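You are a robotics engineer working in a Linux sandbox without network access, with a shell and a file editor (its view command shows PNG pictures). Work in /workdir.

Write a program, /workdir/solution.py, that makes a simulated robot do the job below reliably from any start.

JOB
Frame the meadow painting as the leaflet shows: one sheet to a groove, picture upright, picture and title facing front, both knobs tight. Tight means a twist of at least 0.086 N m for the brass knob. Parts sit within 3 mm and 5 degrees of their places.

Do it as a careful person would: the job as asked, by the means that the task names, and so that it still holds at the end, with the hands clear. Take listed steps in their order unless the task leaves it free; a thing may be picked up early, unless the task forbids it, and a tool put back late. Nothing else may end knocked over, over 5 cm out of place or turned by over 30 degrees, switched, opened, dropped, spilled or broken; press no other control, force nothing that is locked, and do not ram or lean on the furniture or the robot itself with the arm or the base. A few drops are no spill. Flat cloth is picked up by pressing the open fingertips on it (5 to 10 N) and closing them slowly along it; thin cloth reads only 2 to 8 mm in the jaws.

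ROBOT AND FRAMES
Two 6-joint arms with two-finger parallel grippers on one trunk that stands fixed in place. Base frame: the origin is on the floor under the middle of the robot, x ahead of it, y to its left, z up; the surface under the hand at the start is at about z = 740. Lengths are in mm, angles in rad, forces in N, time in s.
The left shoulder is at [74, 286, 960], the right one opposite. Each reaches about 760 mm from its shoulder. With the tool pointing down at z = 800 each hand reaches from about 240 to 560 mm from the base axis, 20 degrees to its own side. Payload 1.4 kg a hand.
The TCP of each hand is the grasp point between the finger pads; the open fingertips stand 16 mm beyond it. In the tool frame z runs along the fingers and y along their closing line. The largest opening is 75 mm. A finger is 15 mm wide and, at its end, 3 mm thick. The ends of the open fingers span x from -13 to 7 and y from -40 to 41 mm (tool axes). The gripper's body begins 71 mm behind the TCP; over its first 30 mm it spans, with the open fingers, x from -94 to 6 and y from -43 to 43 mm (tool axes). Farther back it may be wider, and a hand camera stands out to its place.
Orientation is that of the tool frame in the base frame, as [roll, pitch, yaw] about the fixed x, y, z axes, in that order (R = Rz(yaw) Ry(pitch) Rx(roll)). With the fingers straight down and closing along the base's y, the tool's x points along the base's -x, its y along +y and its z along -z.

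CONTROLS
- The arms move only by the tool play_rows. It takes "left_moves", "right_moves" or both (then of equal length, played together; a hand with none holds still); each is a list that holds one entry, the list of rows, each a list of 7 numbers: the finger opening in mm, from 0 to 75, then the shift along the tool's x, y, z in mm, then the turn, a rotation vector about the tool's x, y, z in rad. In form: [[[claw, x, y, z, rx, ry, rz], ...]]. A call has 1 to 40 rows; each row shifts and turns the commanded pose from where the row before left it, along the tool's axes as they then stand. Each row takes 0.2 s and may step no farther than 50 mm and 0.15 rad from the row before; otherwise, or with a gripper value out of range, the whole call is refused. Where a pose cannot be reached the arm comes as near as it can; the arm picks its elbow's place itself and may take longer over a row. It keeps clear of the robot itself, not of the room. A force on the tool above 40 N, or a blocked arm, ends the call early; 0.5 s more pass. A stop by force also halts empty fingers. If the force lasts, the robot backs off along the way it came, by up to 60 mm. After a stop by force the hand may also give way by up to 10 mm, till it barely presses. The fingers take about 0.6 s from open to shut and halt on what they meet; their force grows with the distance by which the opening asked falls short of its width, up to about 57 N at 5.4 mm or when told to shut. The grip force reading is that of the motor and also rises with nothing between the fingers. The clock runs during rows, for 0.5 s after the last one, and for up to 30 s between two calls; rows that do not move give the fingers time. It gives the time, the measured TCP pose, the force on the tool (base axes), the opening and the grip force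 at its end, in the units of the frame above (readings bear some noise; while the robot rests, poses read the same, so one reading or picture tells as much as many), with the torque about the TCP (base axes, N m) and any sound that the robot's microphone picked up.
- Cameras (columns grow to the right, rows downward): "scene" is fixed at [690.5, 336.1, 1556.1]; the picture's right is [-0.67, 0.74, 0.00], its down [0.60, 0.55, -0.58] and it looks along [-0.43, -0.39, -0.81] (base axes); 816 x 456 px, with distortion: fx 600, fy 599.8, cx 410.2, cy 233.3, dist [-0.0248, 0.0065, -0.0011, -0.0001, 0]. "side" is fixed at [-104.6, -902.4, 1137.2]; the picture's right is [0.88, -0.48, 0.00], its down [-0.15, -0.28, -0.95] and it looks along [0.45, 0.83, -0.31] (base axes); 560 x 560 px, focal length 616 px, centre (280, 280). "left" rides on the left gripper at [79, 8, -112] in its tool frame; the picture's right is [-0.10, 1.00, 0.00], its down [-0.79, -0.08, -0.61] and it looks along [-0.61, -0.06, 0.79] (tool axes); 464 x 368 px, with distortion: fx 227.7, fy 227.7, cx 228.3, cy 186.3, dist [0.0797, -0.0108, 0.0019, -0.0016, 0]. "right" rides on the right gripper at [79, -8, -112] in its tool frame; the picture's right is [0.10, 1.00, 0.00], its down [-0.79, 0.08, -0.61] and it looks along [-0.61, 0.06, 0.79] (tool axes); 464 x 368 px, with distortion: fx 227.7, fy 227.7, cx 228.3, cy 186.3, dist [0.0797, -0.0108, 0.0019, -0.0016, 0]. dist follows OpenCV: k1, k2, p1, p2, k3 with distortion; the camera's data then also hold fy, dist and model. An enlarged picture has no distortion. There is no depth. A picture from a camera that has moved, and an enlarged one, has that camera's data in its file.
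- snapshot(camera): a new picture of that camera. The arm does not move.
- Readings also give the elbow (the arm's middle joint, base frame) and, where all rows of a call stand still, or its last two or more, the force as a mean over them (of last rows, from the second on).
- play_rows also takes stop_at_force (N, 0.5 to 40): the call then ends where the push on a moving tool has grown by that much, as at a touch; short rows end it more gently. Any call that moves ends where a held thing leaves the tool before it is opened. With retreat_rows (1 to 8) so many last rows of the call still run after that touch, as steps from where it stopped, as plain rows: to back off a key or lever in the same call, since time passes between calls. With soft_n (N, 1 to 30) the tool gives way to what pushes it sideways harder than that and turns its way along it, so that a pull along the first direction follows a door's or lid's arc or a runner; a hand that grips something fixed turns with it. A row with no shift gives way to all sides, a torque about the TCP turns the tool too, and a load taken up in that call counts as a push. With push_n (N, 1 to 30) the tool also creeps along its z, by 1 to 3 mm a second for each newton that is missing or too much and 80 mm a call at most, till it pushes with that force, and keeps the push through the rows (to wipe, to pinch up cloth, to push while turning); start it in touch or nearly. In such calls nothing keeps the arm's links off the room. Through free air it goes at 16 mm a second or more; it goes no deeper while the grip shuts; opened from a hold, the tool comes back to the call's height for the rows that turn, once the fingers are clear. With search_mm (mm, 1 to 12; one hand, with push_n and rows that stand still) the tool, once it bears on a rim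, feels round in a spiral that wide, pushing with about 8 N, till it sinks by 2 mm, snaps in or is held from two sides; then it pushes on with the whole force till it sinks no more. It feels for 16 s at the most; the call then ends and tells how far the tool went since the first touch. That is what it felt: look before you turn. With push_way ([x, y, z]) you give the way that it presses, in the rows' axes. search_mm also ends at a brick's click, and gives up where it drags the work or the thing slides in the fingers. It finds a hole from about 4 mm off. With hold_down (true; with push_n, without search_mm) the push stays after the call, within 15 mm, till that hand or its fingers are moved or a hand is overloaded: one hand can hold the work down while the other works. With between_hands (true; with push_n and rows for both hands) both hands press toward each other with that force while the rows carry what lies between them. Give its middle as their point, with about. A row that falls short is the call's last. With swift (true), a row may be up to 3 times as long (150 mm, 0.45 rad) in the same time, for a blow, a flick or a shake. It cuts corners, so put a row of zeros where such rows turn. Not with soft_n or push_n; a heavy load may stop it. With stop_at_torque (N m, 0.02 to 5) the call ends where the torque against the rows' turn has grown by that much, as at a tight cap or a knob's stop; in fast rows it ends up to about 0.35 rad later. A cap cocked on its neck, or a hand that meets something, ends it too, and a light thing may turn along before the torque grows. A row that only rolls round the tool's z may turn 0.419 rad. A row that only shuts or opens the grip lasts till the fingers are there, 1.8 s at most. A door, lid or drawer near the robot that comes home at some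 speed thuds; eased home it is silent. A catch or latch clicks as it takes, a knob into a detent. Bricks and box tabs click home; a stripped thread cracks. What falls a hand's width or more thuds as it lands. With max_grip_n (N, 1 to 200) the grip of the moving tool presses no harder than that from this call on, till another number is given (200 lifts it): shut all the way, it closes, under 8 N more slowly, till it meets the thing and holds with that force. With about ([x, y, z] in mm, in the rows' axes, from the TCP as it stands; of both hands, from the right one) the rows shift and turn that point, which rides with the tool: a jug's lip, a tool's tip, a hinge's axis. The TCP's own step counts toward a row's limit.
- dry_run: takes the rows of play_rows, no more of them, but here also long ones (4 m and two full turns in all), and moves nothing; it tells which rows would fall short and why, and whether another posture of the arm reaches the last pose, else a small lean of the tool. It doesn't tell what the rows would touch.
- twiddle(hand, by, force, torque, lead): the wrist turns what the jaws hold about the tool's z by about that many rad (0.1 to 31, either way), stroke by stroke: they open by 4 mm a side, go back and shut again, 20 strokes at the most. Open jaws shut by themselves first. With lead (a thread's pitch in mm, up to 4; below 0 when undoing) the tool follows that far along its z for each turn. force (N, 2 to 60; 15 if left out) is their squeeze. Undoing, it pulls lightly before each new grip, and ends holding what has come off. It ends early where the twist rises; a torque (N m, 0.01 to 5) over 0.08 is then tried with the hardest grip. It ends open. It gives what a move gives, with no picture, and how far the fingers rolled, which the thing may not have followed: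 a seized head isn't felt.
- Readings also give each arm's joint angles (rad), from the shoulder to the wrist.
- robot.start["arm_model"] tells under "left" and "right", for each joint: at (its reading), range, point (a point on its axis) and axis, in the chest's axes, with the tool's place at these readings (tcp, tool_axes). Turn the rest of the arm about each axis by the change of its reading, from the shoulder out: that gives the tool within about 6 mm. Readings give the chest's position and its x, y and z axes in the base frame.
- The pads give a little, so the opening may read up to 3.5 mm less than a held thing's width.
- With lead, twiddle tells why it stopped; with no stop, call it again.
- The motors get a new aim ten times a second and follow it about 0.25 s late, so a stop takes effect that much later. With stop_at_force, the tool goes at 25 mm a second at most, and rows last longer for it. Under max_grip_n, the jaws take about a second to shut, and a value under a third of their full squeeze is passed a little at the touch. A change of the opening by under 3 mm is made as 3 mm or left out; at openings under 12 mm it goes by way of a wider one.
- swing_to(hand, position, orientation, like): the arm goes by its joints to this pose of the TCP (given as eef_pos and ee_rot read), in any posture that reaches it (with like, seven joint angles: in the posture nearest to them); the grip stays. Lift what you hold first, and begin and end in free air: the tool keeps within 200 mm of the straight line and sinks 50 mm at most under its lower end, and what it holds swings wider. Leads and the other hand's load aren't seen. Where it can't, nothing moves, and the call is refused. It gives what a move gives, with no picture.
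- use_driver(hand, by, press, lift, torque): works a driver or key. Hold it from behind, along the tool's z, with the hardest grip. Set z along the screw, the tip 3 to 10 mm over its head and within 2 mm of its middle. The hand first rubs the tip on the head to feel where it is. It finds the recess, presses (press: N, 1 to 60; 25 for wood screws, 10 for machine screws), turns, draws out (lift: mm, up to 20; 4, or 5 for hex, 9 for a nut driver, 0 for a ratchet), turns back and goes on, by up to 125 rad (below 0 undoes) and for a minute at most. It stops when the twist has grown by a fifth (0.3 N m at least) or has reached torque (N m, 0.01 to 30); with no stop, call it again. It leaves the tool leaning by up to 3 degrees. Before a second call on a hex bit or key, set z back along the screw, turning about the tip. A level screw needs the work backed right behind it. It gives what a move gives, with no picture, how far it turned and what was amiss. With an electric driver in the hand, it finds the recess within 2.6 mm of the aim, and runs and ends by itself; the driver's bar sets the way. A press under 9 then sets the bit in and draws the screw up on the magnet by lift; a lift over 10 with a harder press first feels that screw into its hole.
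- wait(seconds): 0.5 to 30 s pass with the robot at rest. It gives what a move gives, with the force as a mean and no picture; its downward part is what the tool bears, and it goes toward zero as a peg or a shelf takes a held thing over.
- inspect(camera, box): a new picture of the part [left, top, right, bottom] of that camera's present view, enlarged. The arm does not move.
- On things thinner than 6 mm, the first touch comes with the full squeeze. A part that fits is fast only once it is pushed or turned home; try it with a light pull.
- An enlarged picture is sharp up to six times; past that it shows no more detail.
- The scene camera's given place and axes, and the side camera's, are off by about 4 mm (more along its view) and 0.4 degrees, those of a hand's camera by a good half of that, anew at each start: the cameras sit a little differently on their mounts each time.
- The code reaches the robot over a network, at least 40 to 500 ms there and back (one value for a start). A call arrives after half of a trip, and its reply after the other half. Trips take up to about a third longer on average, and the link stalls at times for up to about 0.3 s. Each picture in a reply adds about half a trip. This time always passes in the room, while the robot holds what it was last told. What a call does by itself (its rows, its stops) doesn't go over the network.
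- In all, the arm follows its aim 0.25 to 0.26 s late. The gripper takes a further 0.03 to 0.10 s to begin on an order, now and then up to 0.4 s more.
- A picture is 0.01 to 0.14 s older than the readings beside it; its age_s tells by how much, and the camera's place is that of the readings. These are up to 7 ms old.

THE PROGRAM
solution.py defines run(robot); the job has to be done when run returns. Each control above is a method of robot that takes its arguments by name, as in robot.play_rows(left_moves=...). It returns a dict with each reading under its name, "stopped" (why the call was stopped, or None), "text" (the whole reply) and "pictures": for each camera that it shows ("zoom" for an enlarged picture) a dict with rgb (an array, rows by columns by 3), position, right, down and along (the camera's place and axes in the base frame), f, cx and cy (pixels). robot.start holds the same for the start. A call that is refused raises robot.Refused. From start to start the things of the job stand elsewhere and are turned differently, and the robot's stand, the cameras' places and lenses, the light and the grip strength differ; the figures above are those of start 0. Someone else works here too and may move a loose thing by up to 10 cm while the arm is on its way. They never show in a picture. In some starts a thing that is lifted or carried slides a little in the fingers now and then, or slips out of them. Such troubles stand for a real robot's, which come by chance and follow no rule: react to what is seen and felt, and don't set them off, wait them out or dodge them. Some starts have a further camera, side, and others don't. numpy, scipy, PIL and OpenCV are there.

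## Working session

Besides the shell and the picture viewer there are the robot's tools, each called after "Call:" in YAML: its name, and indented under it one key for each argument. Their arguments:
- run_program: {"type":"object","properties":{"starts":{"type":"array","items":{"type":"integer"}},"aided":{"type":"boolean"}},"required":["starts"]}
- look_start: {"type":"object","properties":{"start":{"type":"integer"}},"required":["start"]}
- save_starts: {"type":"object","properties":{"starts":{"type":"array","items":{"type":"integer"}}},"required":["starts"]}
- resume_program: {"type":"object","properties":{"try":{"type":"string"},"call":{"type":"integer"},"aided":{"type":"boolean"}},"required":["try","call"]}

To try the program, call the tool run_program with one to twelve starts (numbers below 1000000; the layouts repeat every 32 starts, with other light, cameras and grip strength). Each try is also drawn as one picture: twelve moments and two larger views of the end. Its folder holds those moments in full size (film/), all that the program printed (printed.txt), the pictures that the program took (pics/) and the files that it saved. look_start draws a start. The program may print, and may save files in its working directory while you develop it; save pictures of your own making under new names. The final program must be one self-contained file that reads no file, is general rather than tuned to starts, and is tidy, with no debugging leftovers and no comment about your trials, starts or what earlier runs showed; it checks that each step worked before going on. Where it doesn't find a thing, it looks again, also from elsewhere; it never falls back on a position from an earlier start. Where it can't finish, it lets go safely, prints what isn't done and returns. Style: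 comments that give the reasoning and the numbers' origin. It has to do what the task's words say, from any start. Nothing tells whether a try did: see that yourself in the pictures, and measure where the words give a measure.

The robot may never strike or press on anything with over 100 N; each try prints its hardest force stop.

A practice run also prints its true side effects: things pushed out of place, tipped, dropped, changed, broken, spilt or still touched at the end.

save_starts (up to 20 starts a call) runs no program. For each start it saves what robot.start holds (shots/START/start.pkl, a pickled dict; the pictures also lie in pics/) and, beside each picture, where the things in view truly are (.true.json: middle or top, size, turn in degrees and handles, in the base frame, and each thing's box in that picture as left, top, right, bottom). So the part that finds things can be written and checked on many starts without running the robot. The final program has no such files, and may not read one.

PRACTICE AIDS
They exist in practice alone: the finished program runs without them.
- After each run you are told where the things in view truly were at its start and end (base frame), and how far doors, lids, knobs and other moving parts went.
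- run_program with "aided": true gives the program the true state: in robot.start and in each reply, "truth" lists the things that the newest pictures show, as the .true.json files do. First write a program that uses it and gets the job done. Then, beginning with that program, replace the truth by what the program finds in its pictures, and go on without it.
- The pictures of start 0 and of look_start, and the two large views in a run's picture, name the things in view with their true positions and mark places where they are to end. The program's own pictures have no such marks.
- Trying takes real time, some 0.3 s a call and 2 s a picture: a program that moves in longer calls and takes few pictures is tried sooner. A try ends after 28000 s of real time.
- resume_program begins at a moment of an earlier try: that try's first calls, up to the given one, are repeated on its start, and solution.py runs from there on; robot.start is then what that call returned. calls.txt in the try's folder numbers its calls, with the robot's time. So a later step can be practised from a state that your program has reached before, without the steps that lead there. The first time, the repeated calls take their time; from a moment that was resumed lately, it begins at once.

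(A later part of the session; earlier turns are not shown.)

```bash
cd /workdir && cat dev/src/h_find.py
```

```text
# ---------------------------------------------------------------------------
# Finding the things
# ---------------------------------------------------------------------------

TILE = 125.0  # half the width of a patch that is searched at a time; more than anyone moves a thing
TILES = [np.array([x, y, TABLE_Z]) for y in range(-575, 576, 230) for x in (290, 520)]  # all that the hands reach


def square(middle, reach):
    return middle + reach * np.array([(x, y, 0) for x in (-1, 0, 1) for y in (-1, 0, 1)])


def around(points, reach):
    return np.concatenate([points + corner for corner in itertools.product((-reach, reach), repeat=3)])


def footprint(name, pose):
    return cv2.convexHull(carry(pose, SHAPES[name].corners)[:, :2].astype(np.float32))


class Seeker(Worker):

    def __init__(self, robot):
        super().__init__(robot)
        self.refuted = {name: [] for name in SHAPES}  # where each thing was sought in vain
        self.searches = dict.fromkeys(SHAPES, 0)  # and how often in a row
        self.first = {}  # the tone of each fixed camera's first clear view

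    def explore(self):
        """Find the large things roughly, and by them the flaws of the arms."""
        for name, (base, pose) in STORED.items():
            self.put(name, pose, base)
        for arm in self.arms.values():
            self.park(arm)
        pictures = {camera: self.picture(camera) for camera in self.fixed}
        self.first = {camera: picture.tone.round().astype(np.uint8) for camera, picture in pictures.items()}
        self.spot(pictures, RAW_FIXED)
        # What the fixed cameras do not show well, the hands' cameras seek from high up.
        for _, x, y in itertools.product(range(3), (680, 430), (0, 280, -330)):
            hand = self.unexplored() and self.free_watch(square((x, y, 880), 200), anew=True)
            if hand:
                self.spot({hand: self.aligned(hand, RAW_HAND)}, RAW_HAND / 2)
        if self.unexplored():
            raise Trouble(f"the {self.unexplored()[0]} is nowhere to be seen")
        if not any(self.survey() for _ in range(3)):
            raise Trouble("the hands' cameras do not recognise the bench")

    def spot(self, pictures, doubt):
        """Put those large things on the bench that these pictures show nearly whole."""
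        for name in self.unexplored():
            guesses, fits = np.concatenate([self.guesses(name, middle + 60 * X, TILE) for middle in TILES]), []
            for rival in scan(pictures.values(), self.assembly(name), guesses, 14, 3):
                self.put(name, rival.astype(float))
                views = [self.view(camera, picture, self.family(name), [picture.pose, camera + " picture"])
                         for camera, picture in pictures.items()]
                fit = self.attempt(views, {name: lying(10, 3), **{view.camera[1]: doubt for view in views}}).solve()
                # A few edges of a thing that is mostly out of the picture or hidden would fit in many places.
                beads = carry(fit[name], BEADS[name])
                share = max(picture.shows(carry(inv(picture.pose), beads)).mean() for picture in pictures.values())
                fits += [fit] * bool(share > 0.7 and sum(fit.count.values()) > 55 and self.room_for(name, fit[name])
                                     and fit.support(*fit.bodies) > (0.7 if name in FAINT else 0.8))
                del self.holder[name]
            if fits:
                self.put(name, max(fits, key=lambda fit: fit.support(*fit.bodies) - 0.02 * fit.z @ fit.z)[name])

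    def aligned(self, camera, doubt):
        """A new picture whose pose is set right by the large things that are known."""
        picture = self.picture(camera)
        names = [name for base in LARGE if base in self.holder for name in self.family(base)]
        if names:
            view = self.view(camera, picture, names, [picture.pose, "picture"])
            picture.pose = rigid(picture.pose @ self.attempt([view], {"picture": doubt}).solve()["picture"])
        return picture

    def assembly(self, name):
        """A thing with all that stands on it, as one body."""
        if not self.things(name):
            return SHAPES[name]
        whole = Shape().join(SHAPES[name], np.eye(4))
        for part in self.things(name):
            whole = whole if part == "clear pane" else whole.join(SHAPES[part], self.poses[part])
        return whole

    def berths(self, name):
        """The places that are made for a part, each as holder and pose."""
        found = [("foot", SEATS[name])] + [STORED.get(name) or SLOTS[name]]
        found += [(holder, pose @ FLIP) for holder, pose in found if name not in SHEETS + KNOBS]
        return [(holder, pose) for holder, pose in found if holder in self.holder]

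    def guesses(self, name, middle, reach):
        """Poses in which a thing may lie within reach of that place, 14 mm apart for a large one and else 5 mm."""
        if name in LARGE:
            # These stand upright and face the robot, more or less.
            step, lying_poses, turns = 14, shift(z=LARGE[name] - TABLE_Z)[None], np.arange(-42, 43, 6)
        else:
            step, lying_poses, turns = 5, rests(SHAPES[name]), np.arange(0, 360, 10)
        offsets = np.arange(-reach, reach + 1, step)
        spots = np.array([(middle[0] + x, middle[1] + y, TABLE_Z) for x in offsets for y in offsets])
        for base in [base for base in ("board", "foot", "rack") if base in self.holder and name not in LARGE]:
            spots[SHAPES[base].gap(carry(inv(self.pose(base)), spots + 5 * Z)) < 0, 2] = LARGE[base]
        poses = (frame(rot(turns[:, None] * DEG * Z))[:, None] @ lying_poses).astype(np.float32)
        poses = np.tile(poses, (len(spots), 1, 1, 1, 1))
        poses[..., :3, 3] += spots[:, None, None]
        berths = [] if name in LARGE else [self.pose(holder) @ pose for holder, pose in self.berths(name)]
        near = [pose for pose in berths if np.abs(pose[:2, 3] - middle[:2]).max() < reach + 20]
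        return np.r_[poses.reshape(-1, 4, 4), np.reshape(near, (-1, 4, 4)).astype(np.float32)]

    def overview(self):
        """Clear the fixed cameras' view and set their poses right; for each, where nothing has come since the start."""
        for arm in self.arms.values():
            self.park(arm)
        views, unchanged = [], {}
        for camera in self.fixed:
            picture = self.aligned(camera, RAW_FIXED)
            self.lenses[camera].pose, unchanged[camera] = picture.pose, picture.unchanged(self.first[camera])
            views.append(self.view(camera, picture, ["slab"], [picture.pose]))
        # All places count from the arms' joints, and these sit up to 15 mm off on their slab.
        self.put("slab", np.eye(4))
        self.put("slab", Fit(self.all_poses(), {"slab": lying(8, 0.3)}, views).solve()["slab"])
        return unchanged

    def free_watch(self, points, anew=False):
        """Take the nearer free hand to where its camera shows most of the points; that hand, or None.

        With `anew`, a view that differs from the present one is preferred.
        """
        target, poses = points.mean(axis=0), self.all_poses()

        def cost(lens):
            sight, old = (unit(target - each.pose[:3, 3]) for each in (lens, self.lens(arm.hand)))
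            hidden = ~lens.shows(carry(inv(lens.pose), points) * (1.1, 1.1, 1))
            for shape, chain in self.view(arm.hand, lens, [], [lens.pose]).screens:
                to_body = inv(place(poses, chain))
                hidden |= shape.hides(carry(to_body, points), carry(to_body, lens.pose[:3, 3]))
            # Steep views show no heights, flat ones no holes.
            return 4 * hidden.mean() + 2 * abs(sight[2] + 0.7) - anew * min(2 * np.linalg.norm(sight - old), 1)

        for arm in sorted(self.arms.values(), key=lambda arm: np.linalg.norm(arm.points[0] - target)):
            if not self.things(arm.hand) and (self.watch(arm, target, cost)
                                              or self.park(self.other(arm)) and self.watch(arm, target, cost)):
                return arm.hand
        return None

    def suspects(self, name, middle, by_hand, masks):
        """Likeness and pose of the best matches in one patch, as the fixed cameras show it or a hand's camera."""
        shape, patch = self.assembly(name), square(middle, TILE)
        cameras = [self.free_watch(patch)] if by_hand else self.fixed
        pictures = []
        for camera in cameras:
            if camera and self.lens(camera).shows(carry(inv(self.lens(camera).pose), patch)).any():
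                pictures.append(self.picture(camera, square(middle, TILE + shape.bound.radii)))
                self.explain(pictures[-1])
                if camera in masks:
                    pictures[-1].pass_over(masks[camera], self.lenses[camera])
                # Colour rules out the floor and the table's edge, but also a part that lies on the foot.
                if name not in (*LARGE, *SHEETS) and self.searches[name] % 2 == 0:
                    pictures[-1].explained |= pictures[-1].plain(middle)
        if not pictures:
            return []
        found = scan(pictures, shape, self.guesses(name, middle, TILE), 14 if name in LARGE else 5, 6)
        # Among the many edges of the floor or a hand anything fits somehow, but no better than it does beside.
        beside = frame(np.tile(np.eye(3), (9, 1, 1)), square(np.zeros(3), 22))
        values = [np.mean([likeness(each, shape, beside @ pose, 1) for each in pictures], axis=0) for pose in found]
        return [(value[4] - np.median(value), pose) for value, pose in zip(values, found) if self.room_for(name, pose)]

    def explain(self, picture):
        """Strike out the edges of the things that are not sought, and all that is printed on them."""
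        names = [name for name in self.known() if not self.lost & set(self.chain(name))]
        view = View(picture, [picture.pose], {name: (SHAPES[name], self.chain(name)) for name in names})
        if names:
            view.trace(self.poses, 2)
            picture.explained[tuple(picture.pixels(view.seen).round().astype(int).T[::-1])] = 1
        for name in {*SHEETS, "leaflet"} & {*names}:
            corners = carry(inv(picture.pose) @ self.pose(name), SHAPES[name].corners)
            if corners[:, 2].min() > 30:
                cv2.fillConvexPoly(picture.explained, cv2.convexHull(picture.pixels(corners).astype(np.int32)), 1)
        picture.explained = cv2.dilate(picture.explained, np.ones((5, 5)))

    def room_for(self, name, pose):
        """Whether a thing at that pose would be outside of all others, but for its tenon and its very surface."""
        if name in LARGE:
            others = [footprint(base, self.pose(base)) for base in LARGE if base != name and base in self.holder]
            # Two of these may seem to overlap by 10 mm along a whole side.
            return all(cv2.intersectConvexConvex(footprint(name, pose), other)[0] < 2000 for other in others)
        beads = BEADS[name][BEADS[name][:, 2] >= 0]
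        core = carry(pose, 0.7 * beads + 0.3 * beads.mean(axis=0))
        return np.mean(self.gaps(name, core) < -0.5) < 0.2

    def identify(self, name, pose, views):
        """The best fit of a thing about that pose to these views."""
        def fitted(rival):
            self.put(name, rival.astype(float))
            return self.attempt(views, {name: lying(4, 2) if name in LARGE else spread(3, 5)}).solve(name)

        def best(fits):
            return max(fits, key=lambda fit: (self.room_for(name, fit[name]), fit.evidence()))

        shape, pictures = self.assembly(name), [view.picture for view in views]
        if name in LARGE:
            return best(map(fitted, [pose, *scan(pictures, shape, self.guesses(name, pose[:3, 3], 20), 14, 3)]))
        rivals = [pose, *scan(pictures, shape, self.guesses(name, carry(pose, shape.centroid), 20), 4)]
        if name in KNOBS:
            # A knob is round: it never lies aslant, and any turn about its axis will do. Its y is to point up.
            return best(fitted(rival @ turn(Z, np.arctan2(-rival[2, 0], rival[2, 1]) / DEG)) for rival in rivals)
        fit = best(map(fitted, rivals + scan(pictures, shape, tumbles(shape, pose), 6, tumbled=True)))
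        # Which way round a part lies shows only in its small edges, so its half turns are tried in full.
        flips = [shift(*shape.centroid) @ turn(axis, 180) @ shift(*-shape.centroid) for axis in (X, Y, Z)]
        return best([fit] + [fitted(fit[name] @ flip) for flip in flips if name not in SHEETS])

    def confirm(self, name, pose, again=True):
        """Look closely at a suspect from two sides. If it is there, it gets the pose that fits best."""
        shape, views = self.assembly(name), []
        focus = carry(pose, shape.corners)
        self.put(name, pose.astype(float))
        for anew in (False, True):
            hand = self.free_watch(focus[::len(focus) // 24 + 1], anew)
            if hand is None:
                return False
            picture = self.picture(hand, around(focus, 25))
            views.append(self.view(hand, picture, self.family(name), [picture.pose, f"picture {len(views)}"]))
        fit = self.identify(name, pose, views)
        seen, moved = fit.sees(*fit.bodies), carry(fit[name], shape.centroid) - carry(pose, shape.centroid)
        if again and seen and np.linalg.norm(moved) > 20:
            return self.confirm(name, fit[name], again=False)  # some of it may be out of these pictures
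        # A long part fits along the table's edge but for its ends, so edges in all directions have to be found.
        there = seen and self.room_for(name, fit[name]) and (name in FAINT or fit.least_support(name) > 0.52)
        self.put(name, fit[name] if there else pose)
        if there:
            self.lost.remove(name)
            self.berth(name)
        return there

    def berth(self, name):
        """Count a part to the thing in whose slot or on whose spot it is. In the frame it may be wedged aslant."""
        for holder, berth in [] if name in LARGE else self.berths(name):
            far, angle = apart(self.pose(holder) @ berth, self.pose(name))
            leeway = 3 if holder == "foot" and name in PRESSES else 1
            if far < 6 * leeway and (angle < 7 * leeway or name in KNOBS):
                self.put(name, inv(self.pose(holder)) @ self.pose(name), holder)

    def slide(self, name):
        """The doubt about a held part: flat pads let it slide along them and turn about their closing line."""
        hold = inv(self.poses[name])
        turns, zero = hold[:3, :3], np.zeros((3, 3))
        adjoint = np.block([[turns, np.cross(np.eye(3), hold[:3, 3]) @ turns], [zero, turns]])
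        return adjoint @ spread((1.5, 0.4, 1.5), (0.3, 1.3, 0.4))

    def locate_held(self, name):
        """Find a part anew that has slid or turned far in the fingers."""
        hand, held, corners = self.holder[name], self.poses[name], carry(self.pose(name), SHAPES[name].corners)
        cameras = [hand, *self.fixed, self.free_watch(corners[::len(corners) // 24 + 1], anew=True)]
        views = [self.view(camera, self.picture(camera, around(corners, 60)), [name]) for camera in cameras if camera]
        # These are all the holds in which the pads, about 9 mm beyond the TCP, are still on the same faces.
        moves = np.random.default_rng(0).uniform(-1, 1, (200000, 6)) * (150, 0, 150, 0, 60 * DEG, 0)
        holds = twist(moves) @ held
        holds = holds[SHAPES[name].gap(carry(inv(holds), [9 * Z]))[:, 0] < 8]
        tool, pictures, fits = self.arms[hand].pose(), [view.picture for view in views], []
        for rival in [tool @ held, *scan(pictures, SHAPES[name], tool @ holds, 5, 6, tumbled=True)]:
            self.poses[name] = twist(untwist(inv(tool) @ rival @ inv(held)) * (1, 0, 1, 0, 1, 0)) @ held
            fits.append(self.attempt(views, {name: 4 * self.slide(name), hand: HAND_DOUBT}).solve(name))
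        self.poses[name] = held
        self.believe(max(fits, key=Fit.evidence))
        self.lost.remove(name)

    def locate(self, name):
        """Make sure of a thing's pose, and seek it if it is not where it was."""
        self.lost.add(name)
        if self.holder.get(name) in HANDS:
            return self.locate_held(name)
        last = self.pose(name) if name in self.holder else None
        if last is not None and self.confirm(name, last) or self.search(name, last):
            self.searches[name] = 0
            return
        self.searches[name] += 1
        self.holder.pop(name, None)
        if last is not None:
            self.put(name, last)
        raise Trouble(f"the {name} is nowhere to be seen")

    def search(self, name, last):
        """Seek a thing with the fixed cameras and then with the hands' own, each time first near its last pose."""
        nearby = [] if last is None else [np.array([*last[:2, 3], TABLE_Z])]
        for by_hand, middles in itertools.product((False, True), (nearby, TILES)):
            unchanged = self.overview() if middles and not by_hand else {}
            # A part that has left its place is first sought only where something new has turned up.
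            masks = unchanged if nearby and name not in LARGE and self.searches[name] % 4 < 2 else {}
            found = [(value, pose, carry(pose, SHAPES[name].centroid))
                     for middle in middles for value, pose in self.suspects(name, middle, by_hand, masks)]
            for _ in range(4):
                if found:
                    # A place that was looked at in vain gives way to others, but it may be tried again later.
                    _, pose, spot = max(found, key=lambda suspect: suspect[0] - 0.05 * sum(
                        np.linalg.norm(suspect[2] - old) < 30 for old in self.refuted[name]))
                    if self.confirm(name, pose):
                        return True
                    self.refuted[name].append(spot)
                    found = [suspect for suspect in found if np.linalg.norm(suspect[2] - spot) > 30]
        return False
```

```bash
cd /workdir && . dev/env && cat dev/t_id.py | head -70; cat dev/smoke.py | head -60; cat dev/mk.sh; cat dev/drop2.py; cat dev/noside.py
```

```text
# t_id.py part nparts [filter] : rerun identify on the saved confirm looks
exec(open('dev/off.py').read())
import re
cases=[]
for f in sorted(glob.glob('/workdir/runs/0[4-9]*_start*/trace.txt')):
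    L=open(f).read().split('\n');r,s=re.search(r'/(\d+)_start(\d+)',f).groups()
    for a,b in zip(L,L[1:]):
        m=re.match(r'  confirm (.*) (True|False) \[([^\]]*)\] -> \[([^\]]*)\] h(\S+) lean(\d+) truth \(\[([^\]]*)\], (\S+), (\d+)',a);n=re.match(r'  L(\d+) \S+ \w+:(\d+)/([\d.]+)',b)
        if m and n and m[1] not in LARGE and float(n[3])>.45 and re.search(sys.argv[3] if len(sys.argv)>3 else '',f'{r}:{s}:{n[1]} {m[1]} {m[2]}'): cases.append((r,s,int(n[1]),m,n))
for r,s,k,m,n in cases[int(sys.argv[1])::int(sys.argv[2])]:
    W,views,doubts,now=load_look(r,s,k);name=m[1];v=np.array(m[3].split(),float);pose=twist(np.r_[v[:3],v[3:]*DEG]);old=W.pose(name)
    W.lost.add(name);t=time.time()
    if os.environ.get('EXPL'):
        for vw in views: W.explain(vw.picture)
    fit=W.identify(name,pose,views);P=fit[name];c=carry(P,(SHAPES[name].corners.min(0)+SHAPES[name].corners.max(0))/2)
    far=np.linalg.norm(c-np.array(m[7].split(','),float));d=min(apart(old,P@F)[1] for F in([np.eye(4),FLIP] if name.endswith('rail') else [np.eye(4)]))
    print(f'{r}:{s}:{k}',sh(name),m[2][0],n[3],'->',f'{fit.count[name]}/{fit.support(name):.2f} least{fit.least_support(name):.2f} room{int(W.room_for(name,P))} far{far:.0f} lean{lean(P):.0f}/{m[9]} dturn{d:.0f} {time.time()-t:.0f}s',flush=True)
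# offline smoke test of the built solution.py (with hooks): fake robot with start pictures
import os,pickle,sys
os.makedirs('/tmp/smoke',exist_ok=True);src=open('/workdir/solution.py').read();os.chdir('/tmp/smoke')
G={'__name__':'sol'};exec(compile(src,'solution.py','exec'),G);np=G['np'];Rot=G['Rotation']
class Fake:
    class Refused(Exception): pass
    def __init__(s,n):
        s.start=pickle.load(open(f'/workdir/shots/{n}/start.pkl','rb'));s.T={h:G['rpose'](s.start,h) for h in('left','right')};s.w=dict(left=75,right=75);s.n=0
    def rep(s):
        r={'stopped':None,'text':''};s.n+=1
        if s.n>int(sys.argv[2]): raise KeyError('enough')
        for h,T in s.T.items(): r.update({h+'_eef_pos':T[:3,3],h+'_ee_rot':Rot.from_matrix(T[:3,:3]).as_euler('xyz'),h+'_gripper_width':s.w[h],h+'_contact_force':[0,0,0],h+'_ft_torque':[0,0,0],h+'_grip_force':0})
        return r
    def play_rows(s,left_moves=None,right_moves=None,**k):
        for h,m in(('left',left_moves),('right',right_moves)):
            for row in (m[0] if m else []): s.T[h]=s.T[h]@G['twist'](np.array(row[1:]));s.w[h]=row[0]
        return s.rep()
    def snapshot(s,camera): return {**s.rep(),'pictures':s.start['pictures']}
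    def inspect(s,camera,box): return {**s.rep(),'pictures':{'zoom':s.start['pictures'][camera]}}
if len(sys.argv)>3: exec(sys.argv[3],G)
G['run'](Fake(int(sys.argv[1])));print(open('trace.txt').read()[-1500:])
#!/bin/bash
# mk.sh [runX|-] [RUN:START:CALL ...]   (several states may be embedded; the matching one is used)
cd /workdir; r=$1; shift; [ "$r" = "-" ] && r=
cat dev/src/[a-z]_*.py dev/dv.py dev/hooks.py ${r:+dev/$r.py} > solution.py
[ -n "$1" ] && python -c "
import base64,zlib,sys,glob
def f(a):
    r,s,c=a.split(':');return base64.b64encode(zlib.compress(open(sorted(glob.glob(f'runs/*{r}*start{s}/state_{c}.pkl')+glob.glob(f'runs/*{r}*start{s}_*/state_{c}.pkl'))[-1],'rb').read()))
print('STATE='+repr([f(a) for a in sys.argv[1:]]))" "$@" >> solution.py
python -m py_compile solution.py
# practice: let chosen parts fall on their way by opening the fingers
_DROP=[];_RNG=np.random.default_rng(0);_play=Worker.play
def _play2(W,arm,aims,**k):
    held=W.things(arm.hand)
    if _DROP and held==_DROP[:1] and sys._getframe(2).f_code.co_name=='go' and len(aims)>8:
        _DROP.pop(0);n=int(_RNG.integers(2,7));R=W.robot;key=arm.hand+'_moves'
        class Once:
            def play_rows(s,**m):
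                rows=m[key][0][:n+2]
                for r in rows[n:]: r[0]=75.
                R.play_rows(**{key:[rows]});log('DROP',held[0],n,f'c{_LOG[2]}')
                return {**R.play_rows(**{key:[[[0.]*7]*4]}),'stopped':'dev'}
        W.robot=Once()
        try: _play(W,arm,aims,**k)
        finally: W.robot=R
    else: _play(W,arm,aims,**k)
Worker.play=_play2
def _setup(R):
    global _RNG
    seed=int(abs(R.start['left_eef_pos'][0])*10);_RNG=np.random.default_rng(seed)
    if seed%2: R.start={**R.start,'pictures':{c:p for c,p in R.start['pictures'].items() if c!='side'}}
    log('cams',*R.start['pictures'])
def dev_main(R):
    _setup(R);x=R.start['left_eef_pos'][0]
    if min(abs(x-v) for v in(282.9,294.8,265.4))>0.25: _DROP[:]=[str(_RNG.choice([*POSTS,'top rail','top rail',KNOBS[0],'bottom rail','title block']))]
    log('plan',*_DROP);_run(R)
def dev_main(R):
    R.start={**R.start,'pictures':{c:p for c,p in R.start['pictures'].items() if c!='side'}};_run(R)
```

```bash
cd /workdir && cat dev/src/c_vision.py dev/src/c_wscan.py
```

```text
# ---------------------------------------------------------------------------
# Seeing: the edges of the shapes are fitted to the edges in the pictures
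# ---------------------------------------------------------------------------

EDGE_FLOOR = 1.6  # tone per pixel; the wood's grain stays under it
EDGE_TRUST = 0.5  # weight of an edge point; neighbours share their errors, so it counts as 1.4 pixels of noise
CREASE = 0.4  # an edge within a body's outline has its own colour on both sides, so it is faint and counts less
BINS = 12  # edges are sorted by direction


class Lens:
    """A camera without distortion, and its pose."""

    def __init__(self, data):
        # OpenCV counts from the middle of the first pixel, the cameras from its corner.
        self.f, self.middle = data["f"], np.array([data["cx"], data["cy"]]) - 0.5
        self.size, axes = np.array(data["rgb"].shape[1::-1]), np.c_[data["right"], data["down"], data["along"]]
        self.pose = frame(Rotation.from_matrix(axes).as_matrix(), data["position"])

    def at(self, pose):
        moved = copy.copy(self)
        moved.pose = pose
        return moved

    def pixels(self, points):
        """Where points show that are given in the camera's frame."""
        return self.middle + self.f * points[..., :2] / np.maximum(points[..., 2:], 1.0)

    def shows(self, points):
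        pixels = self.pixels(points)
        return np.all((pixels >= 3) & (pixels <= self.size - 4), axis=-1) & (points[..., 2] > 0)


def gradients(tone):
    smooth = cv2.GaussianBlur(tone, (0, 0), 0.7)
    return np.array([cv2.Sobel(smooth, cv2.CV_32F, *way) / 8 for way in ((1, 0), (0, 1))])


class Picture(Lens):
    """One picture, freed of distortion."""

    def __init__(self, data):
        super().__init__(data)
        self.rgb = np.ascontiguousarray(data["rgb"])
        if "dist" in data:
            def matrix(fy):
                return np.array([[self.f, 0, self.middle[0]], [0, fy, self.middle[1]], [0, 0, 1]])
            maps = cv2.initUndistortRectifyMap(matrix(data["fy"]), np.asarray(data["dist"], float), None,
                                               matrix(self.f), self.rgb.shape[1::-1], cv2.CV_32FC1)
            self.rgb = cv2.remap(self.rgb, *maps, cv2.INTER_CUBIC, borderMode=cv2.BORDER_REPLICATE)
        # The root of the brightness gives edges in the shade the same weight as those in the light.
        self.tone = cv2.GaussianBlur(np.sqrt(self.rgb.astype(np.float32) * 255), (0, 0), 0.8)
        self.explained = np.zeros(self.rgb.shape[:2], np.uint8)  # where edges do not count in a search

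    def sample(self, pixels):
        pixels = pixels.astype(np.float32)
        return cv2.remap(self.tone, pixels[..., 0], pixels[..., 1], cv2.INTER_LINEAR, borderMode=cv2.BORDER_REPLICATE)

    def unchanged(self, earlier):
        """1 away from the edges that an earlier picture's tone lacks. Soft shadows come and go, but have no edges."""
        present, change = (np.linalg.norm(gradients(tone), axis=(0, 3)) for tone in (self.tone, self.tone - earlier))
        new = (np.minimum(present, change) > 2 * EDGE_FLOOR) & (change > present / 2)
        return 1 - cv2.dilate(new.astype(np.uint8), np.ones((5, 5)))

    def plain(self, place):
        """1 away from all that is redder than what is round it and, at the distance of that place, under 60 mm wide."""
        red, _, blue = cv2.GaussianBlur(self.rgb.astype(np.float32) + 12, (0, 0), 1).transpose(2, 0, 1)
        size = int(60 * self.f / np.linalg.norm(place - self.pose[:3, 3])) | 1
        # In this measure the kit's wood and brass stand out by 0.5 from the table and by 0.25 from the board.
        redder = cv2.morphologyEx(np.log(red / blue), cv2.MORPH_TOPHAT, np.ones((size, size))) > 0.17
        return 1 - cv2.dilate(redder.astype(np.uint8), np.ones((7, 7)))

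    def pass_over(self, mask, lens):
        """Leave out of searches what is marked in this mask of the lens's whole view."""
        scale = self.f / lens.f
        zoom = np.c_[scale * np.eye(2), self.middle - scale * lens.middle]
        self.explained |= cv2.warpAffine(mask, zoom, self.rgb.shape[1::-1])

    def distances(self):
        """For each direction of the normal, every pixel's distance from the next such edge; 255 outside."""
        gx, gy = gradients(self.tone)
        xx, yy, xy = (gx * gx).sum(2), (gy * gy).sum(2), (gx * gy).sum(2)
        angle = 0.5 * np.arctan2(2 * xy, xx - yy)
        strength = np.sqrt(xx + yy)
        floor = max(EDGE_FLOOR, 2.5 * float(np.median(strength)))
        dx, dy = ((strength * f(angle) * 50).astype(np.int16) for f in (np.cos, np.sin))
        found = cv2.Canny(dx, dy, floor * 50, floor * 100, L2gradient=True) > 255 * self.explained
        maps = []
        for k in range(BINS):
            alike = found & (np.cos(2 * (angle - k * np.pi / BINS)) > np.cos(2 * 16 * DEG))
            faint, firm = (np.minimum(cv2.distanceTransform((~edges).astype(np.uint8), cv2.DIST_L2, 3), 254)
                           for edges in (alike, alike & (strength > 4 * floor)))
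            # Faint lines are common and prove little, so even a hit on one counts as 1.3 pixels off.
            maps.append(np.pad(np.minimum(np.hypot(faint, 1.3), firm), 1, constant_values=255))
        return np.array(maps, np.float32)

    def nearness(self, u, v, angles, width):
        """1 for a pixel on an edge with a normal at that angle, a half if it is `width` off."""
        u, v = (np.clip(w + 1.5, 0, size + 1).astype(int) for w, size in zip((u, v), self.size))
        far = self.distances[np.round(angles / np.pi * BINS).astype(int) % BINS, v, u]
        # A point that has left the picture speaks neither for nor against.
        return np.where(far == 255, 0.2, 1 / (1 + (far / width) ** 2))


def place(poses, chain):
    """A chain is a list of poses and names of poses, each given in the frame of the one before."""
    pose = np.eye(4)
    for link in chain:
        pose = pose @ (poses[link] if isinstance(link, str) else link)
    return pose


class View:
    """A picture, the chain of its camera, the bodies to fit (name: shape, chain) and those that only hide."""

    def __init__(self, picture, camera, bodies, screens=()):
        self.picture, self.camera, self.bodies, self.screens = picture, camera, bodies, list(screens)

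    def trace(self, poses, spacing):
        """Pick points on all edges that this view should show."""
        picture, camera = self.picture, place(poses, self.camera)
        blockers = [(shape, inv(place(poses, chain)) @ camera, grow)
                    for group, grow in ((self.bodies.values(), -0.15), (self.screens, 0.6)) for shape, chain in group]
        seen, normals, bodies = [], [], []
        for k, (shape, to_body, _) in enumerate(blockers[:len(self.bodies)]):
            ends = carry(inv(to_body), shape.outline(to_body[:3, 3]))
            ends = ends[ends[..., 2].min(axis=1) > 15]
            way = np.diff(picture.pixels(ends), axis=1)[:, 0]
            length = np.linalg.norm(way, axis=1)
            counts = np.where(length < 1.5, 0, np.clip(np.round(length / spacing), 1, 400)).astype(int)
            index = np.repeat(np.arange(len(ends)), counts)
            part = ((np.arange(len(index)) - (counts.cumsum() - counts)[index] + 0.5) / counts[index])[:, None]
            # Spaced evenly in the picture, not along the edge.
            part = part * ends[index, 0, 2:] / (part * ends[index, 0, 2:] + (1 - part) * ends[index, 1, 2:])
            seen.append(ends[index, 0] * (1 - part) + ends[index, 1] * part)
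            normals.append(unit(way[index])[:, ::-1] * (1, -1))
            bodies.append(np.full(len(index), k))
        seen, normals, bodies = map(np.concatenate, (seen, normals, bodies))
        clear = picture.shows(seen)
        for blocker, to_body, grow in blockers:
            clear[clear] = ~blocker.hides(carry(to_body, seen[clear]), to_body[:3, 3], grow)
        self.seen, self.normals, bodies = seen[clear], normals[clear], bodies[clear]
        self.names, self.weights, self.points = np.array(list(self.bodies))[bodies], np.ones(len(bodies)), {}
        for k, (name, (shape, to_body, _)) in enumerate(zip(self.bodies, blockers)):
            own, aside = self.seen[bodies == k], 0.4 * np.pad(self.normals[bodies == k], ((0, 0), (0, 1)))
            within = [shape.hides(carry(to_body, 1.5 * (own + side * aside)), to_body[:3, 3], 0) for side in (-1, 1)]
            self.points[name] = carry(to_body, own)
            self.weights[bodies == k] = np.where(within[0] & within[1], CREASE, 1)

    def project(self, poses):
        to_camera = inv(place(poses, self.camera))
        return self.picture.pixels(np.concatenate(
            [carry(to_camera @ place(poses, chain), self.points[name]) for name, (_, chain) in self.bodies.items()]))

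    def match(self, reach):
        """Offset along the normal from each traced point to the most fitting edge, and that edge's worth."""
        if not len(self.seen):
            return np.zeros(0), np.zeros(0)
        steps = np.arange(-2 * reach - 2, 2 * reach + 2.1, 0.5)
        across = self.picture.pixels(self.seen)[:, None] + steps[:, None] * self.normals[:, None]
        along = self.normals[:, None, ::-1] * (1, -1)
        tone = np.mean([self.picture.sample(across + t * along) for t in (-2, -1, 0, 1, 2)], axis=0)
        slope = np.linalg.norm(tone[:, 2:] - tone[:, :-2], axis=2)
        before, at, after = slope[:, :-2], slope[:, 1:-1], slope[:, 2:]
        steps = steps[2:-2]
        worth = at ** 2 / (at ** 2 + (2 * EDGE_FLOOR) ** 2)
        score = np.where((at >= before) & (at > after), worth * at ** 0.25, 0) * np.exp(-0.5 * (steps / reach) ** 2)
        row, best = np.arange(len(score)), score.argmax(axis=1)
        bend = np.minimum(before - 2 * at + after, -1e-6)[row, best]
        offset = steps[best] + 0.5 * np.clip(0.5 * (before - after)[row, best] / bend, -1, 1)
        return offset, np.where(score[row, best] > 0, worth[row, best], 0)

    def insight(self, poses, name, spots, found=False):
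        """For each spot, what this view tells of how one body lies to the others there, as an inverse covariance.

        That is by the edges that should show, or only by those that are `found` in the picture.
        """
        self.trace(poses, 4)
        # An edge fixes a body across the plane through itself and the eye; 10 mm of it do so to 0.4 mm.
        camera, weights = place(poses, self.camera), self.weights * 4 * self.seen[:, 2] / self.picture.f * 0.6
        planes = unit(np.c_[self.normals, -(self.normals * self.seen[:, :2]).sum(axis=1) / self.seen[:, 2]])
        planes = planes @ camera[:3, :3].T
        if found:
            weights = weights * lies_on(*self.match(1.2))
        weights = weights * np.exp(-0.5 * (cdist(spots, carry(camera, self.seen)) / 28) ** 2)
        doubts = [np.linalg.inv(np.einsum("sn,ni,nj->sij", weights * pick, planes, planes) + 1e-4 * np.eye(3))
                  for pick in (self.names == name, self.names != name)]
        return np.linalg.inv(sum(doubts) + 0.25 ** 2 * np.eye(3))  # the shapes are true to about 0.25 mm


def lies_on(offset, worth):
    return (np.abs(offset) < 1.0) & (worth > 0.3)


class Fit:
    """Finds the free poses at which the views' bodies lie on the pictures' edges.

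    `free` gives for each such pose the square root of its covariance, so that
    the unknowns z count in standard deviations and |z|^2 is their prior.
    """

    def __init__(self, poses, free, views):
        self.prior, self.views = poses, views
        self.free = {name: root[:, np.abs(root).any(axis=0)] for name, root in free.items()}
        ends = np.cumsum([0] + [root.shape[1] for root in self.free.values()])
        self.slots = {name: slice(a, b) for name, a, b in zip(self.free, ends, ends[1:])}
        self.z = np.zeros(ends[-1])
        self.covariance = np.eye(ends[-1])
        self.bodies = list(dict.fromkeys(name for view in views for name in view.bodies))
        self.count, self.total = dict.fromkeys(self.bodies, 0), dict.fromkeys(self.bodies, 0)  # points found and sought

    def __getitem__(self, name):
            return self.prior[name]
        return self.prior[name] @ twist(self.free[name] @ self.z[self.slots[name]])

    def poses(self):
        return {name: self[name] for name in self.prior}

    def rates(self, view, spacing):
        """Trace a view; how the pixels of its points move with z."""
        poses = self.poses()
        view.trace(poses, spacing)
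        pixels = view.project(poses)
        rates = np.zeros((len(pixels), 2, len(self.z)))
        links = {link for chain in (view.camera, *(chain for _, chain in view.bodies.values()))
                 for link in chain if isinstance(link, str)}
        for name in links & set(self.free):
            for k, column in enumerate(self.free[name].T, self.slots[name].start):
                rates[..., k] = (view.project({**poses, name: poses[name] @ twist(1e-3 * column)}) - pixels) / 1e-3
        return rates

    def search(self, views, names, samples=3000):
        """Anneal a swarm of guesses for these bodies, from the doubt that is left down to about two pixels."""
        random, root, voters = np.random.default_rng(0), np.linalg.cholesky(self.covariance), []
        for view in views:
            rates = self.rates(view, 5) @ root
            # A small body gets as many votes as a large one.
            shares = sum((view.names == name) / max(view.weights[view.names == name].sum(), 1) for name in names)
            pick = random.random(len(rates)) < view.weights * shares * 300 / len(names) / len(views)
            angles = np.arctan2(*view.normals[pick].T[::-1])
            voters.append((view.picture, view.picture.pixels(view.seen[pick]), angles, rates[pick]))
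        rates = np.concatenate([rates for *_, rates in voters])
        if len(rates) < 6:
            return
        _, sizes, modes = np.linalg.svd(rates.reshape(-1, len(self.z)) / np.sqrt(len(rates)), full_matrices=False)
        # Only the ways of moving that show in these pictures are tried.
        sizes, modes = sizes[:max(1, np.sum(sizes > 0.2))], modes[:max(1, np.sum(sizes > 0.2))]

        def scores(swarm, width):
            near = [picture.nearness(*(pixels[:, k] + swarm @ (modes @ moves[:, k].T) for k in (0, 1)), angles, width)
                    for picture, pixels, angles, moves in voters]
            return np.concatenate(near, axis=1).mean(axis=1) - 0.004 * (swarm ** 2).sum(axis=1)

        swarm = 1.2 * random.standard_normal((3 * samples, len(sizes))) * (np.arange(3 * samples) > 0)[:, None]
        width = max(2.0, sizes[0] / 7)
        for left in range(int(np.log(width / 1.5) / np.log(1.45)) + 2, -1, -1):
            ranked = swarm[np.argsort(-scores(swarm, width))]
            # Guesses that are nearly alike count once, so that rival solutions stay alive.
            cells = np.round(ranked[:samples // 2] * sizes / (2 * width))
            best = ranked[np.sort(np.unique(cells, axis=0, return_index=True)[1])[:8 + 8 * left]]
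            stride = np.minimum(0.6, width / np.maximum(sizes, 1e-6))
            noise = random.standard_normal((samples, len(sizes))) * stride * random.uniform(0.2, 1.2, (samples, 1))
            swarm = np.r_[best, best[random.integers(len(best), size=samples)] + noise]
            width = max(1.5, width / 1.45)
        self.z = self.z + root @ (best[0] @ modes)

    def refine(self, views, names, reaches=(3, 2, 1.5, 1.2)):
        """Robust Gauss-Newton steps on the distances from these bodies' points to the nearest edges."""
        for reach in reaches:
            rate = np.concatenate([np.einsum("nkd,nk->nd", self.rates(view, 6), view.normals) for view in views])
            offset, worth = np.concatenate([view.match(reach) for view in views], axis=1)
            bodies, step = np.concatenate([view.names for view in views]), np.zeros(len(self.z))
            trust = EDGE_TRUST * worth * np.concatenate([view.weights for view in views]) * np.isin(bodies, names)
            for _ in range(6):
                weight = trust / (1 + ((offset - rate @ step) / (0.5 * reach)) ** 2) ** 2
                information = np.eye(len(step)) + rate.T @ (rate * weight[:, None])
                step = np.linalg.solve(information, rate.T @ (weight * offset) - self.z)
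            self.z = self.z + step
        self.covariance = np.linalg.inv(information)
        self.rate, self.found = rate, lies_on(offset - rate @ step, worth)
        for name in names:
            self.count[name], self.total[name] = int(self.found[bodies == name].sum()), int((bodies == name).sum())
        return self

    def solve(self, last=None):
        """Take in the views one by one. The body `last` is only sought after that, in all of them at once."""
        first = [name for name in self.bodies if name != last]
        for k, view in enumerate(self.views if first else ()):
            self.search([view], first)
            if last or view is not self.views[-1]:
                self.refine(self.views[:k + 1], first, (3, 1.5))
        if last:
            self.search(self.views, [last])
        return self.refine(self.views, self.bodies)

    def support(self, *names):
        """The share of these bodies' edge points that were found."""
        return sum(self.count[name] for name in names) / max(1, sum(self.total[name] for name in names))

    def score(self):
        """Each body earns up to 60 for the share of its edges that were found."""
        return sum(self.support(name) * min(count, 60) for name, count in self.count.items()) - 0.1 * self.z @ self.z

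    def least_support(self, name, credit=0):
        """The share found of the edges that hold a body in the direction where that share is lowest.

        In each direction, so many points are credited as found beforehand.
        """
        ways = (self.rate[:, self.slots[name]] @ np.linalg.pinv(self.free[name]))[:, :3]
        ways = ways / (np.linalg.norm(ways, axis=1, keepdims=True) + 1e-6)
        found, sought = ways[self.found].T @ ways[self.found], ways.T @ ways
        return eigh(found + credit * np.eye(3), sought + (credit + 0.1) * np.eye(3))[0][0]

    def evidence(self):
        """About the log of the fit's odds: nine in ten true edge points are found, and three in ten false ones."""
        return sum(count - 2 * (self.total[name] - count) for name, count in self.count.items())

    def sees(self, *names):
        """Whether bodies are there. On floor boards, up to six in ten of a small one's points find an edge anyway."""
        share = 0.55 if names[0] in FAINT else 0.7
        return sum(self.count[name] for name in names) >= 15 and self.support(*names) > share

    def misses(self, *names, share=0.45):
        """Whether bodies should show and do not."""
        return sum(self.total[name] for name in names) >= 15 and self.support(*names) < share

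    def root(self, name):
        """Square root of the covariance that is left for a free pose."""
        slot = self.slots[name]
        return self.free[name] @ np.linalg.cholesky(self.covariance[slot, slot])


# ---------------------------------------------------------------------------
# Seeking a body that may be anywhere
# ---------------------------------------------------------------------------

SIGHTS = unit(np.random.default_rng(0).standard_normal((400, 3)))  # about 10 degrees apart


@functools.lru_cache(maxsize=None)
def sketches(shape, count=72):
    """For each of the sights, points spread over the edges that show from there, and those edges' directions."""
    random, found = np.random.default_rng(0), []
    for sight in SIGHTS:
        eye = shape.corners.mean(axis=0) + 700 * sight
        edges = shape.outline(eye)
        ways = edges[:, 1] - edges[:, 0]
        ends = np.r_[0, np.linalg.norm(np.cross(ways, sight), axis=1).cumsum()]
        part, edge = np.modf(np.interp(np.linspace(0, ends[-1], 6 * count + 2)[1:-1], ends, np.arange(len(ends))))
        points, ways = edges[edge.astype(int), 0] + part[:, None] * ways[edge.astype(int)], ways[edge.astype(int)]
        shown = np.r_[np.flatnonzero(~shape.hides(points, eye)), 0]
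        pick = random.permutation(shown[np.linspace(0, len(shown) - 1, count, endpoint=False).astype(int)])
        found.append(np.r_[points[pick], unit(ways[pick])])
    return np.array(found, np.float32).reshape(len(SIGHTS), 2, count, 3)


@functools.lru_cache(maxsize=None)
def rests(shape):
    """The poses in which a body lies still on level ground, with its middle over the origin."""
    def steady(pose):
        """It tips over if its middle is not well above the lowest face, or is high above a small one."""
        corners = carry(pose, shape.corners)
        base = corners[corners[:, 2] < corners[:, 2].min() + 0.1, :2]
        return ConvexHull(base, qhull_options="QJ").equations[:, 2].max() < 0.2 * corners[:, 2].min()

    centred = shift(*-shape.bound.middles[0])
    if shape.balls:
        # A knob stands, lies on its collar, or lies on both its collar and its ball.
        poses = [turn(X, angle) @ centred for angle in (0, 90, 113)]
    else:
        downs = unit(np.unique(ConvexHull(shape.corners).equations.round(3), axis=0)[:, :3] + 1e-6)
        poses = filter(steady, frame(rot(unit(np.cross(downs, -Z)) * np.arccos(-downs[:, 2:]))) @ centred)
    return np.array([shift(z=-carry(pose, shape.corners)[:, 2].min()) @ pose for pose in poses])


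def tumbles(shape, pose, count=300000):
    """Poses of a body near this one: merely shifted, or aslant against or across things as high as the foot."""
    random, reach, middle = np.random.default_rng(0), max(25, shape.bound.radii / 2), carry(pose, shape.centroid)
    sizes = np.r_[np.ptp(shape.corners, axis=0) / 4 + 2, [4 * DEG] * 3]
    shifted = pose @ twist(random.normal(0, sizes, (count // 10, 6)))
    tilts = frame(rot(random.normal(0, 12 * DEG, (1000, 3)))) @ random.choice(rests(shape), 1000)
    tilts[:, :3, 3] -= carry(tilts, [shape.centroid])[:, 0] * (1, 1, 0)
    tilts[:, 2, 3] -= carry(tilts, shape.corners)[..., 2].min(axis=1)
    spots = random.uniform((*middle[:2] - reach, TABLE_Z - 4), (*middle[:2] + reach, FOOT_Z + 4), (count, 3))
    turns = rot(random.uniform(0, 2 * np.pi, (count, 1)) * Z)
    return np.concatenate([shifted, frame(turns, spots) @ random.choice(tilts, count)], dtype=np.float32)


def likeness(picture, shape, poses, blur, count=None):
    """For each pose, the share of the body's edges that have one of the picture's within about `blur` mm."""
    if len(poses) > 4000:
        return np.concatenate([likeness(picture, shape, part, blur, count)
                               for part in np.array_split(poses, len(poses) // 3000 + 1)])
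    seen = (inv(picture.pose) @ poses).astype(np.float32)
    middles = carry(seen, [shape.corners.mean(axis=0)])
    sketch = sketches(shape)[((-middles @ seen[:, :3, :3])[:, 0] @ SIGHTS.T).argmax(axis=1), :, :count]
    turned = np.ascontiguousarray(np.moveaxis(sketch @ np.swapaxes(seen[:, None, :3, :3], -1, -2), (1, 3), (0, 1)))
    (x, y, z), (dx, dy, dz) = turned[0] + seen[:, :3, 3].T[..., None], turned[1]
    z = np.maximum(z, 1)
    u, v = (w / z * float(picture.f) + float(middle) for w, middle in zip((x, y), picture.middle))
    width = np.maximum(blur * picture.f / np.maximum(middles[..., 2], 1), 1.2).astype(np.float32)
    return picture.nearness(u, v, np.arctan2(x * dz - z * dx, z * dy - y * dz), width).mean(axis=1)


def scan(pictures, shape, guesses, step, keep=4, tumbled=False):
    """The most likely poses of a body, best first, from guesses about `step` mm apart.

    Unless it has tumbled, it keeps the guesses' heights and leans.
    """
    def ranked(poses, *how):
        return poses[np.argsort(-sum(likeness(picture, shape, poses, *how) for picture in pictures))]

    def busy(picture):
        """Most guesses lie on the bare table, with no edge anywhere near their middles."""
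        seen = carry(inv(picture.pose), guesses[:, :3, :3] @ middle + guesses[:, :3, 3])
        u, v = np.clip(picture.pixels(seen) + 1.5, 0, picture.size + 1).astype(int).T
        return picture.distances.min(axis=0)[v, u] < np.minimum((2 + radius / 5) * picture.f / seen[:, 2], 250)

    random, middle = np.random.default_rng(0), shape.corners.mean(axis=0)
    radii = np.linalg.norm(np.cross(shape.corners - middle, np.eye(3)[:, None]), axis=2).max(axis=1)  # about its axes
    radius = np.linalg.norm(shape.corners - middle, axis=1).max()
    poses = guesses[np.any([busy(picture) for picture in pictures], axis=0)]
    if not len(poses):
        return []
    poses = ranked(poses, 0.7 * step, 20)[:6000]
    for blur, rivals in zip(step * np.array([0.7, 0.5, 0.35, 0.22, 0.14]), (150, 80, 40, 20, keep)):
        poses = ranked(poses, blur)
        # Guesses that are nearly alike count once, so that rival solutions stay alive.
        marks, best = carry(poses, middle + radius * np.eye(3)).reshape(-1, 9), []
        left = np.arange(len(poses))
        while len(left) and len(best) < rivals:
            best.append(poses[left[0]])
            left = left[np.abs(marks[left] - marks[left[0]]).max(axis=1) > 1.5 * step]
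        poses = np.repeat(best, 6000 // len(best), axis=0)
        shifts, spins = random.standard_normal((2, len(poses), 3)) * blur * random.uniform(0, 1.2, (len(poses), 1))
        turns = rot(1.5 * (np.einsum("nij,nj->ni", poses[:, :3, :3], spins / radii) if tumbled else spins * Z / radius))
        pivots = carry(poses, [middle])[:, 0]
        poses = frame(turns, pivots + shifts * (1, 1, tumbled) - np.einsum("nij,nj->ni", turns, pivots)) @ poses
    return best
```

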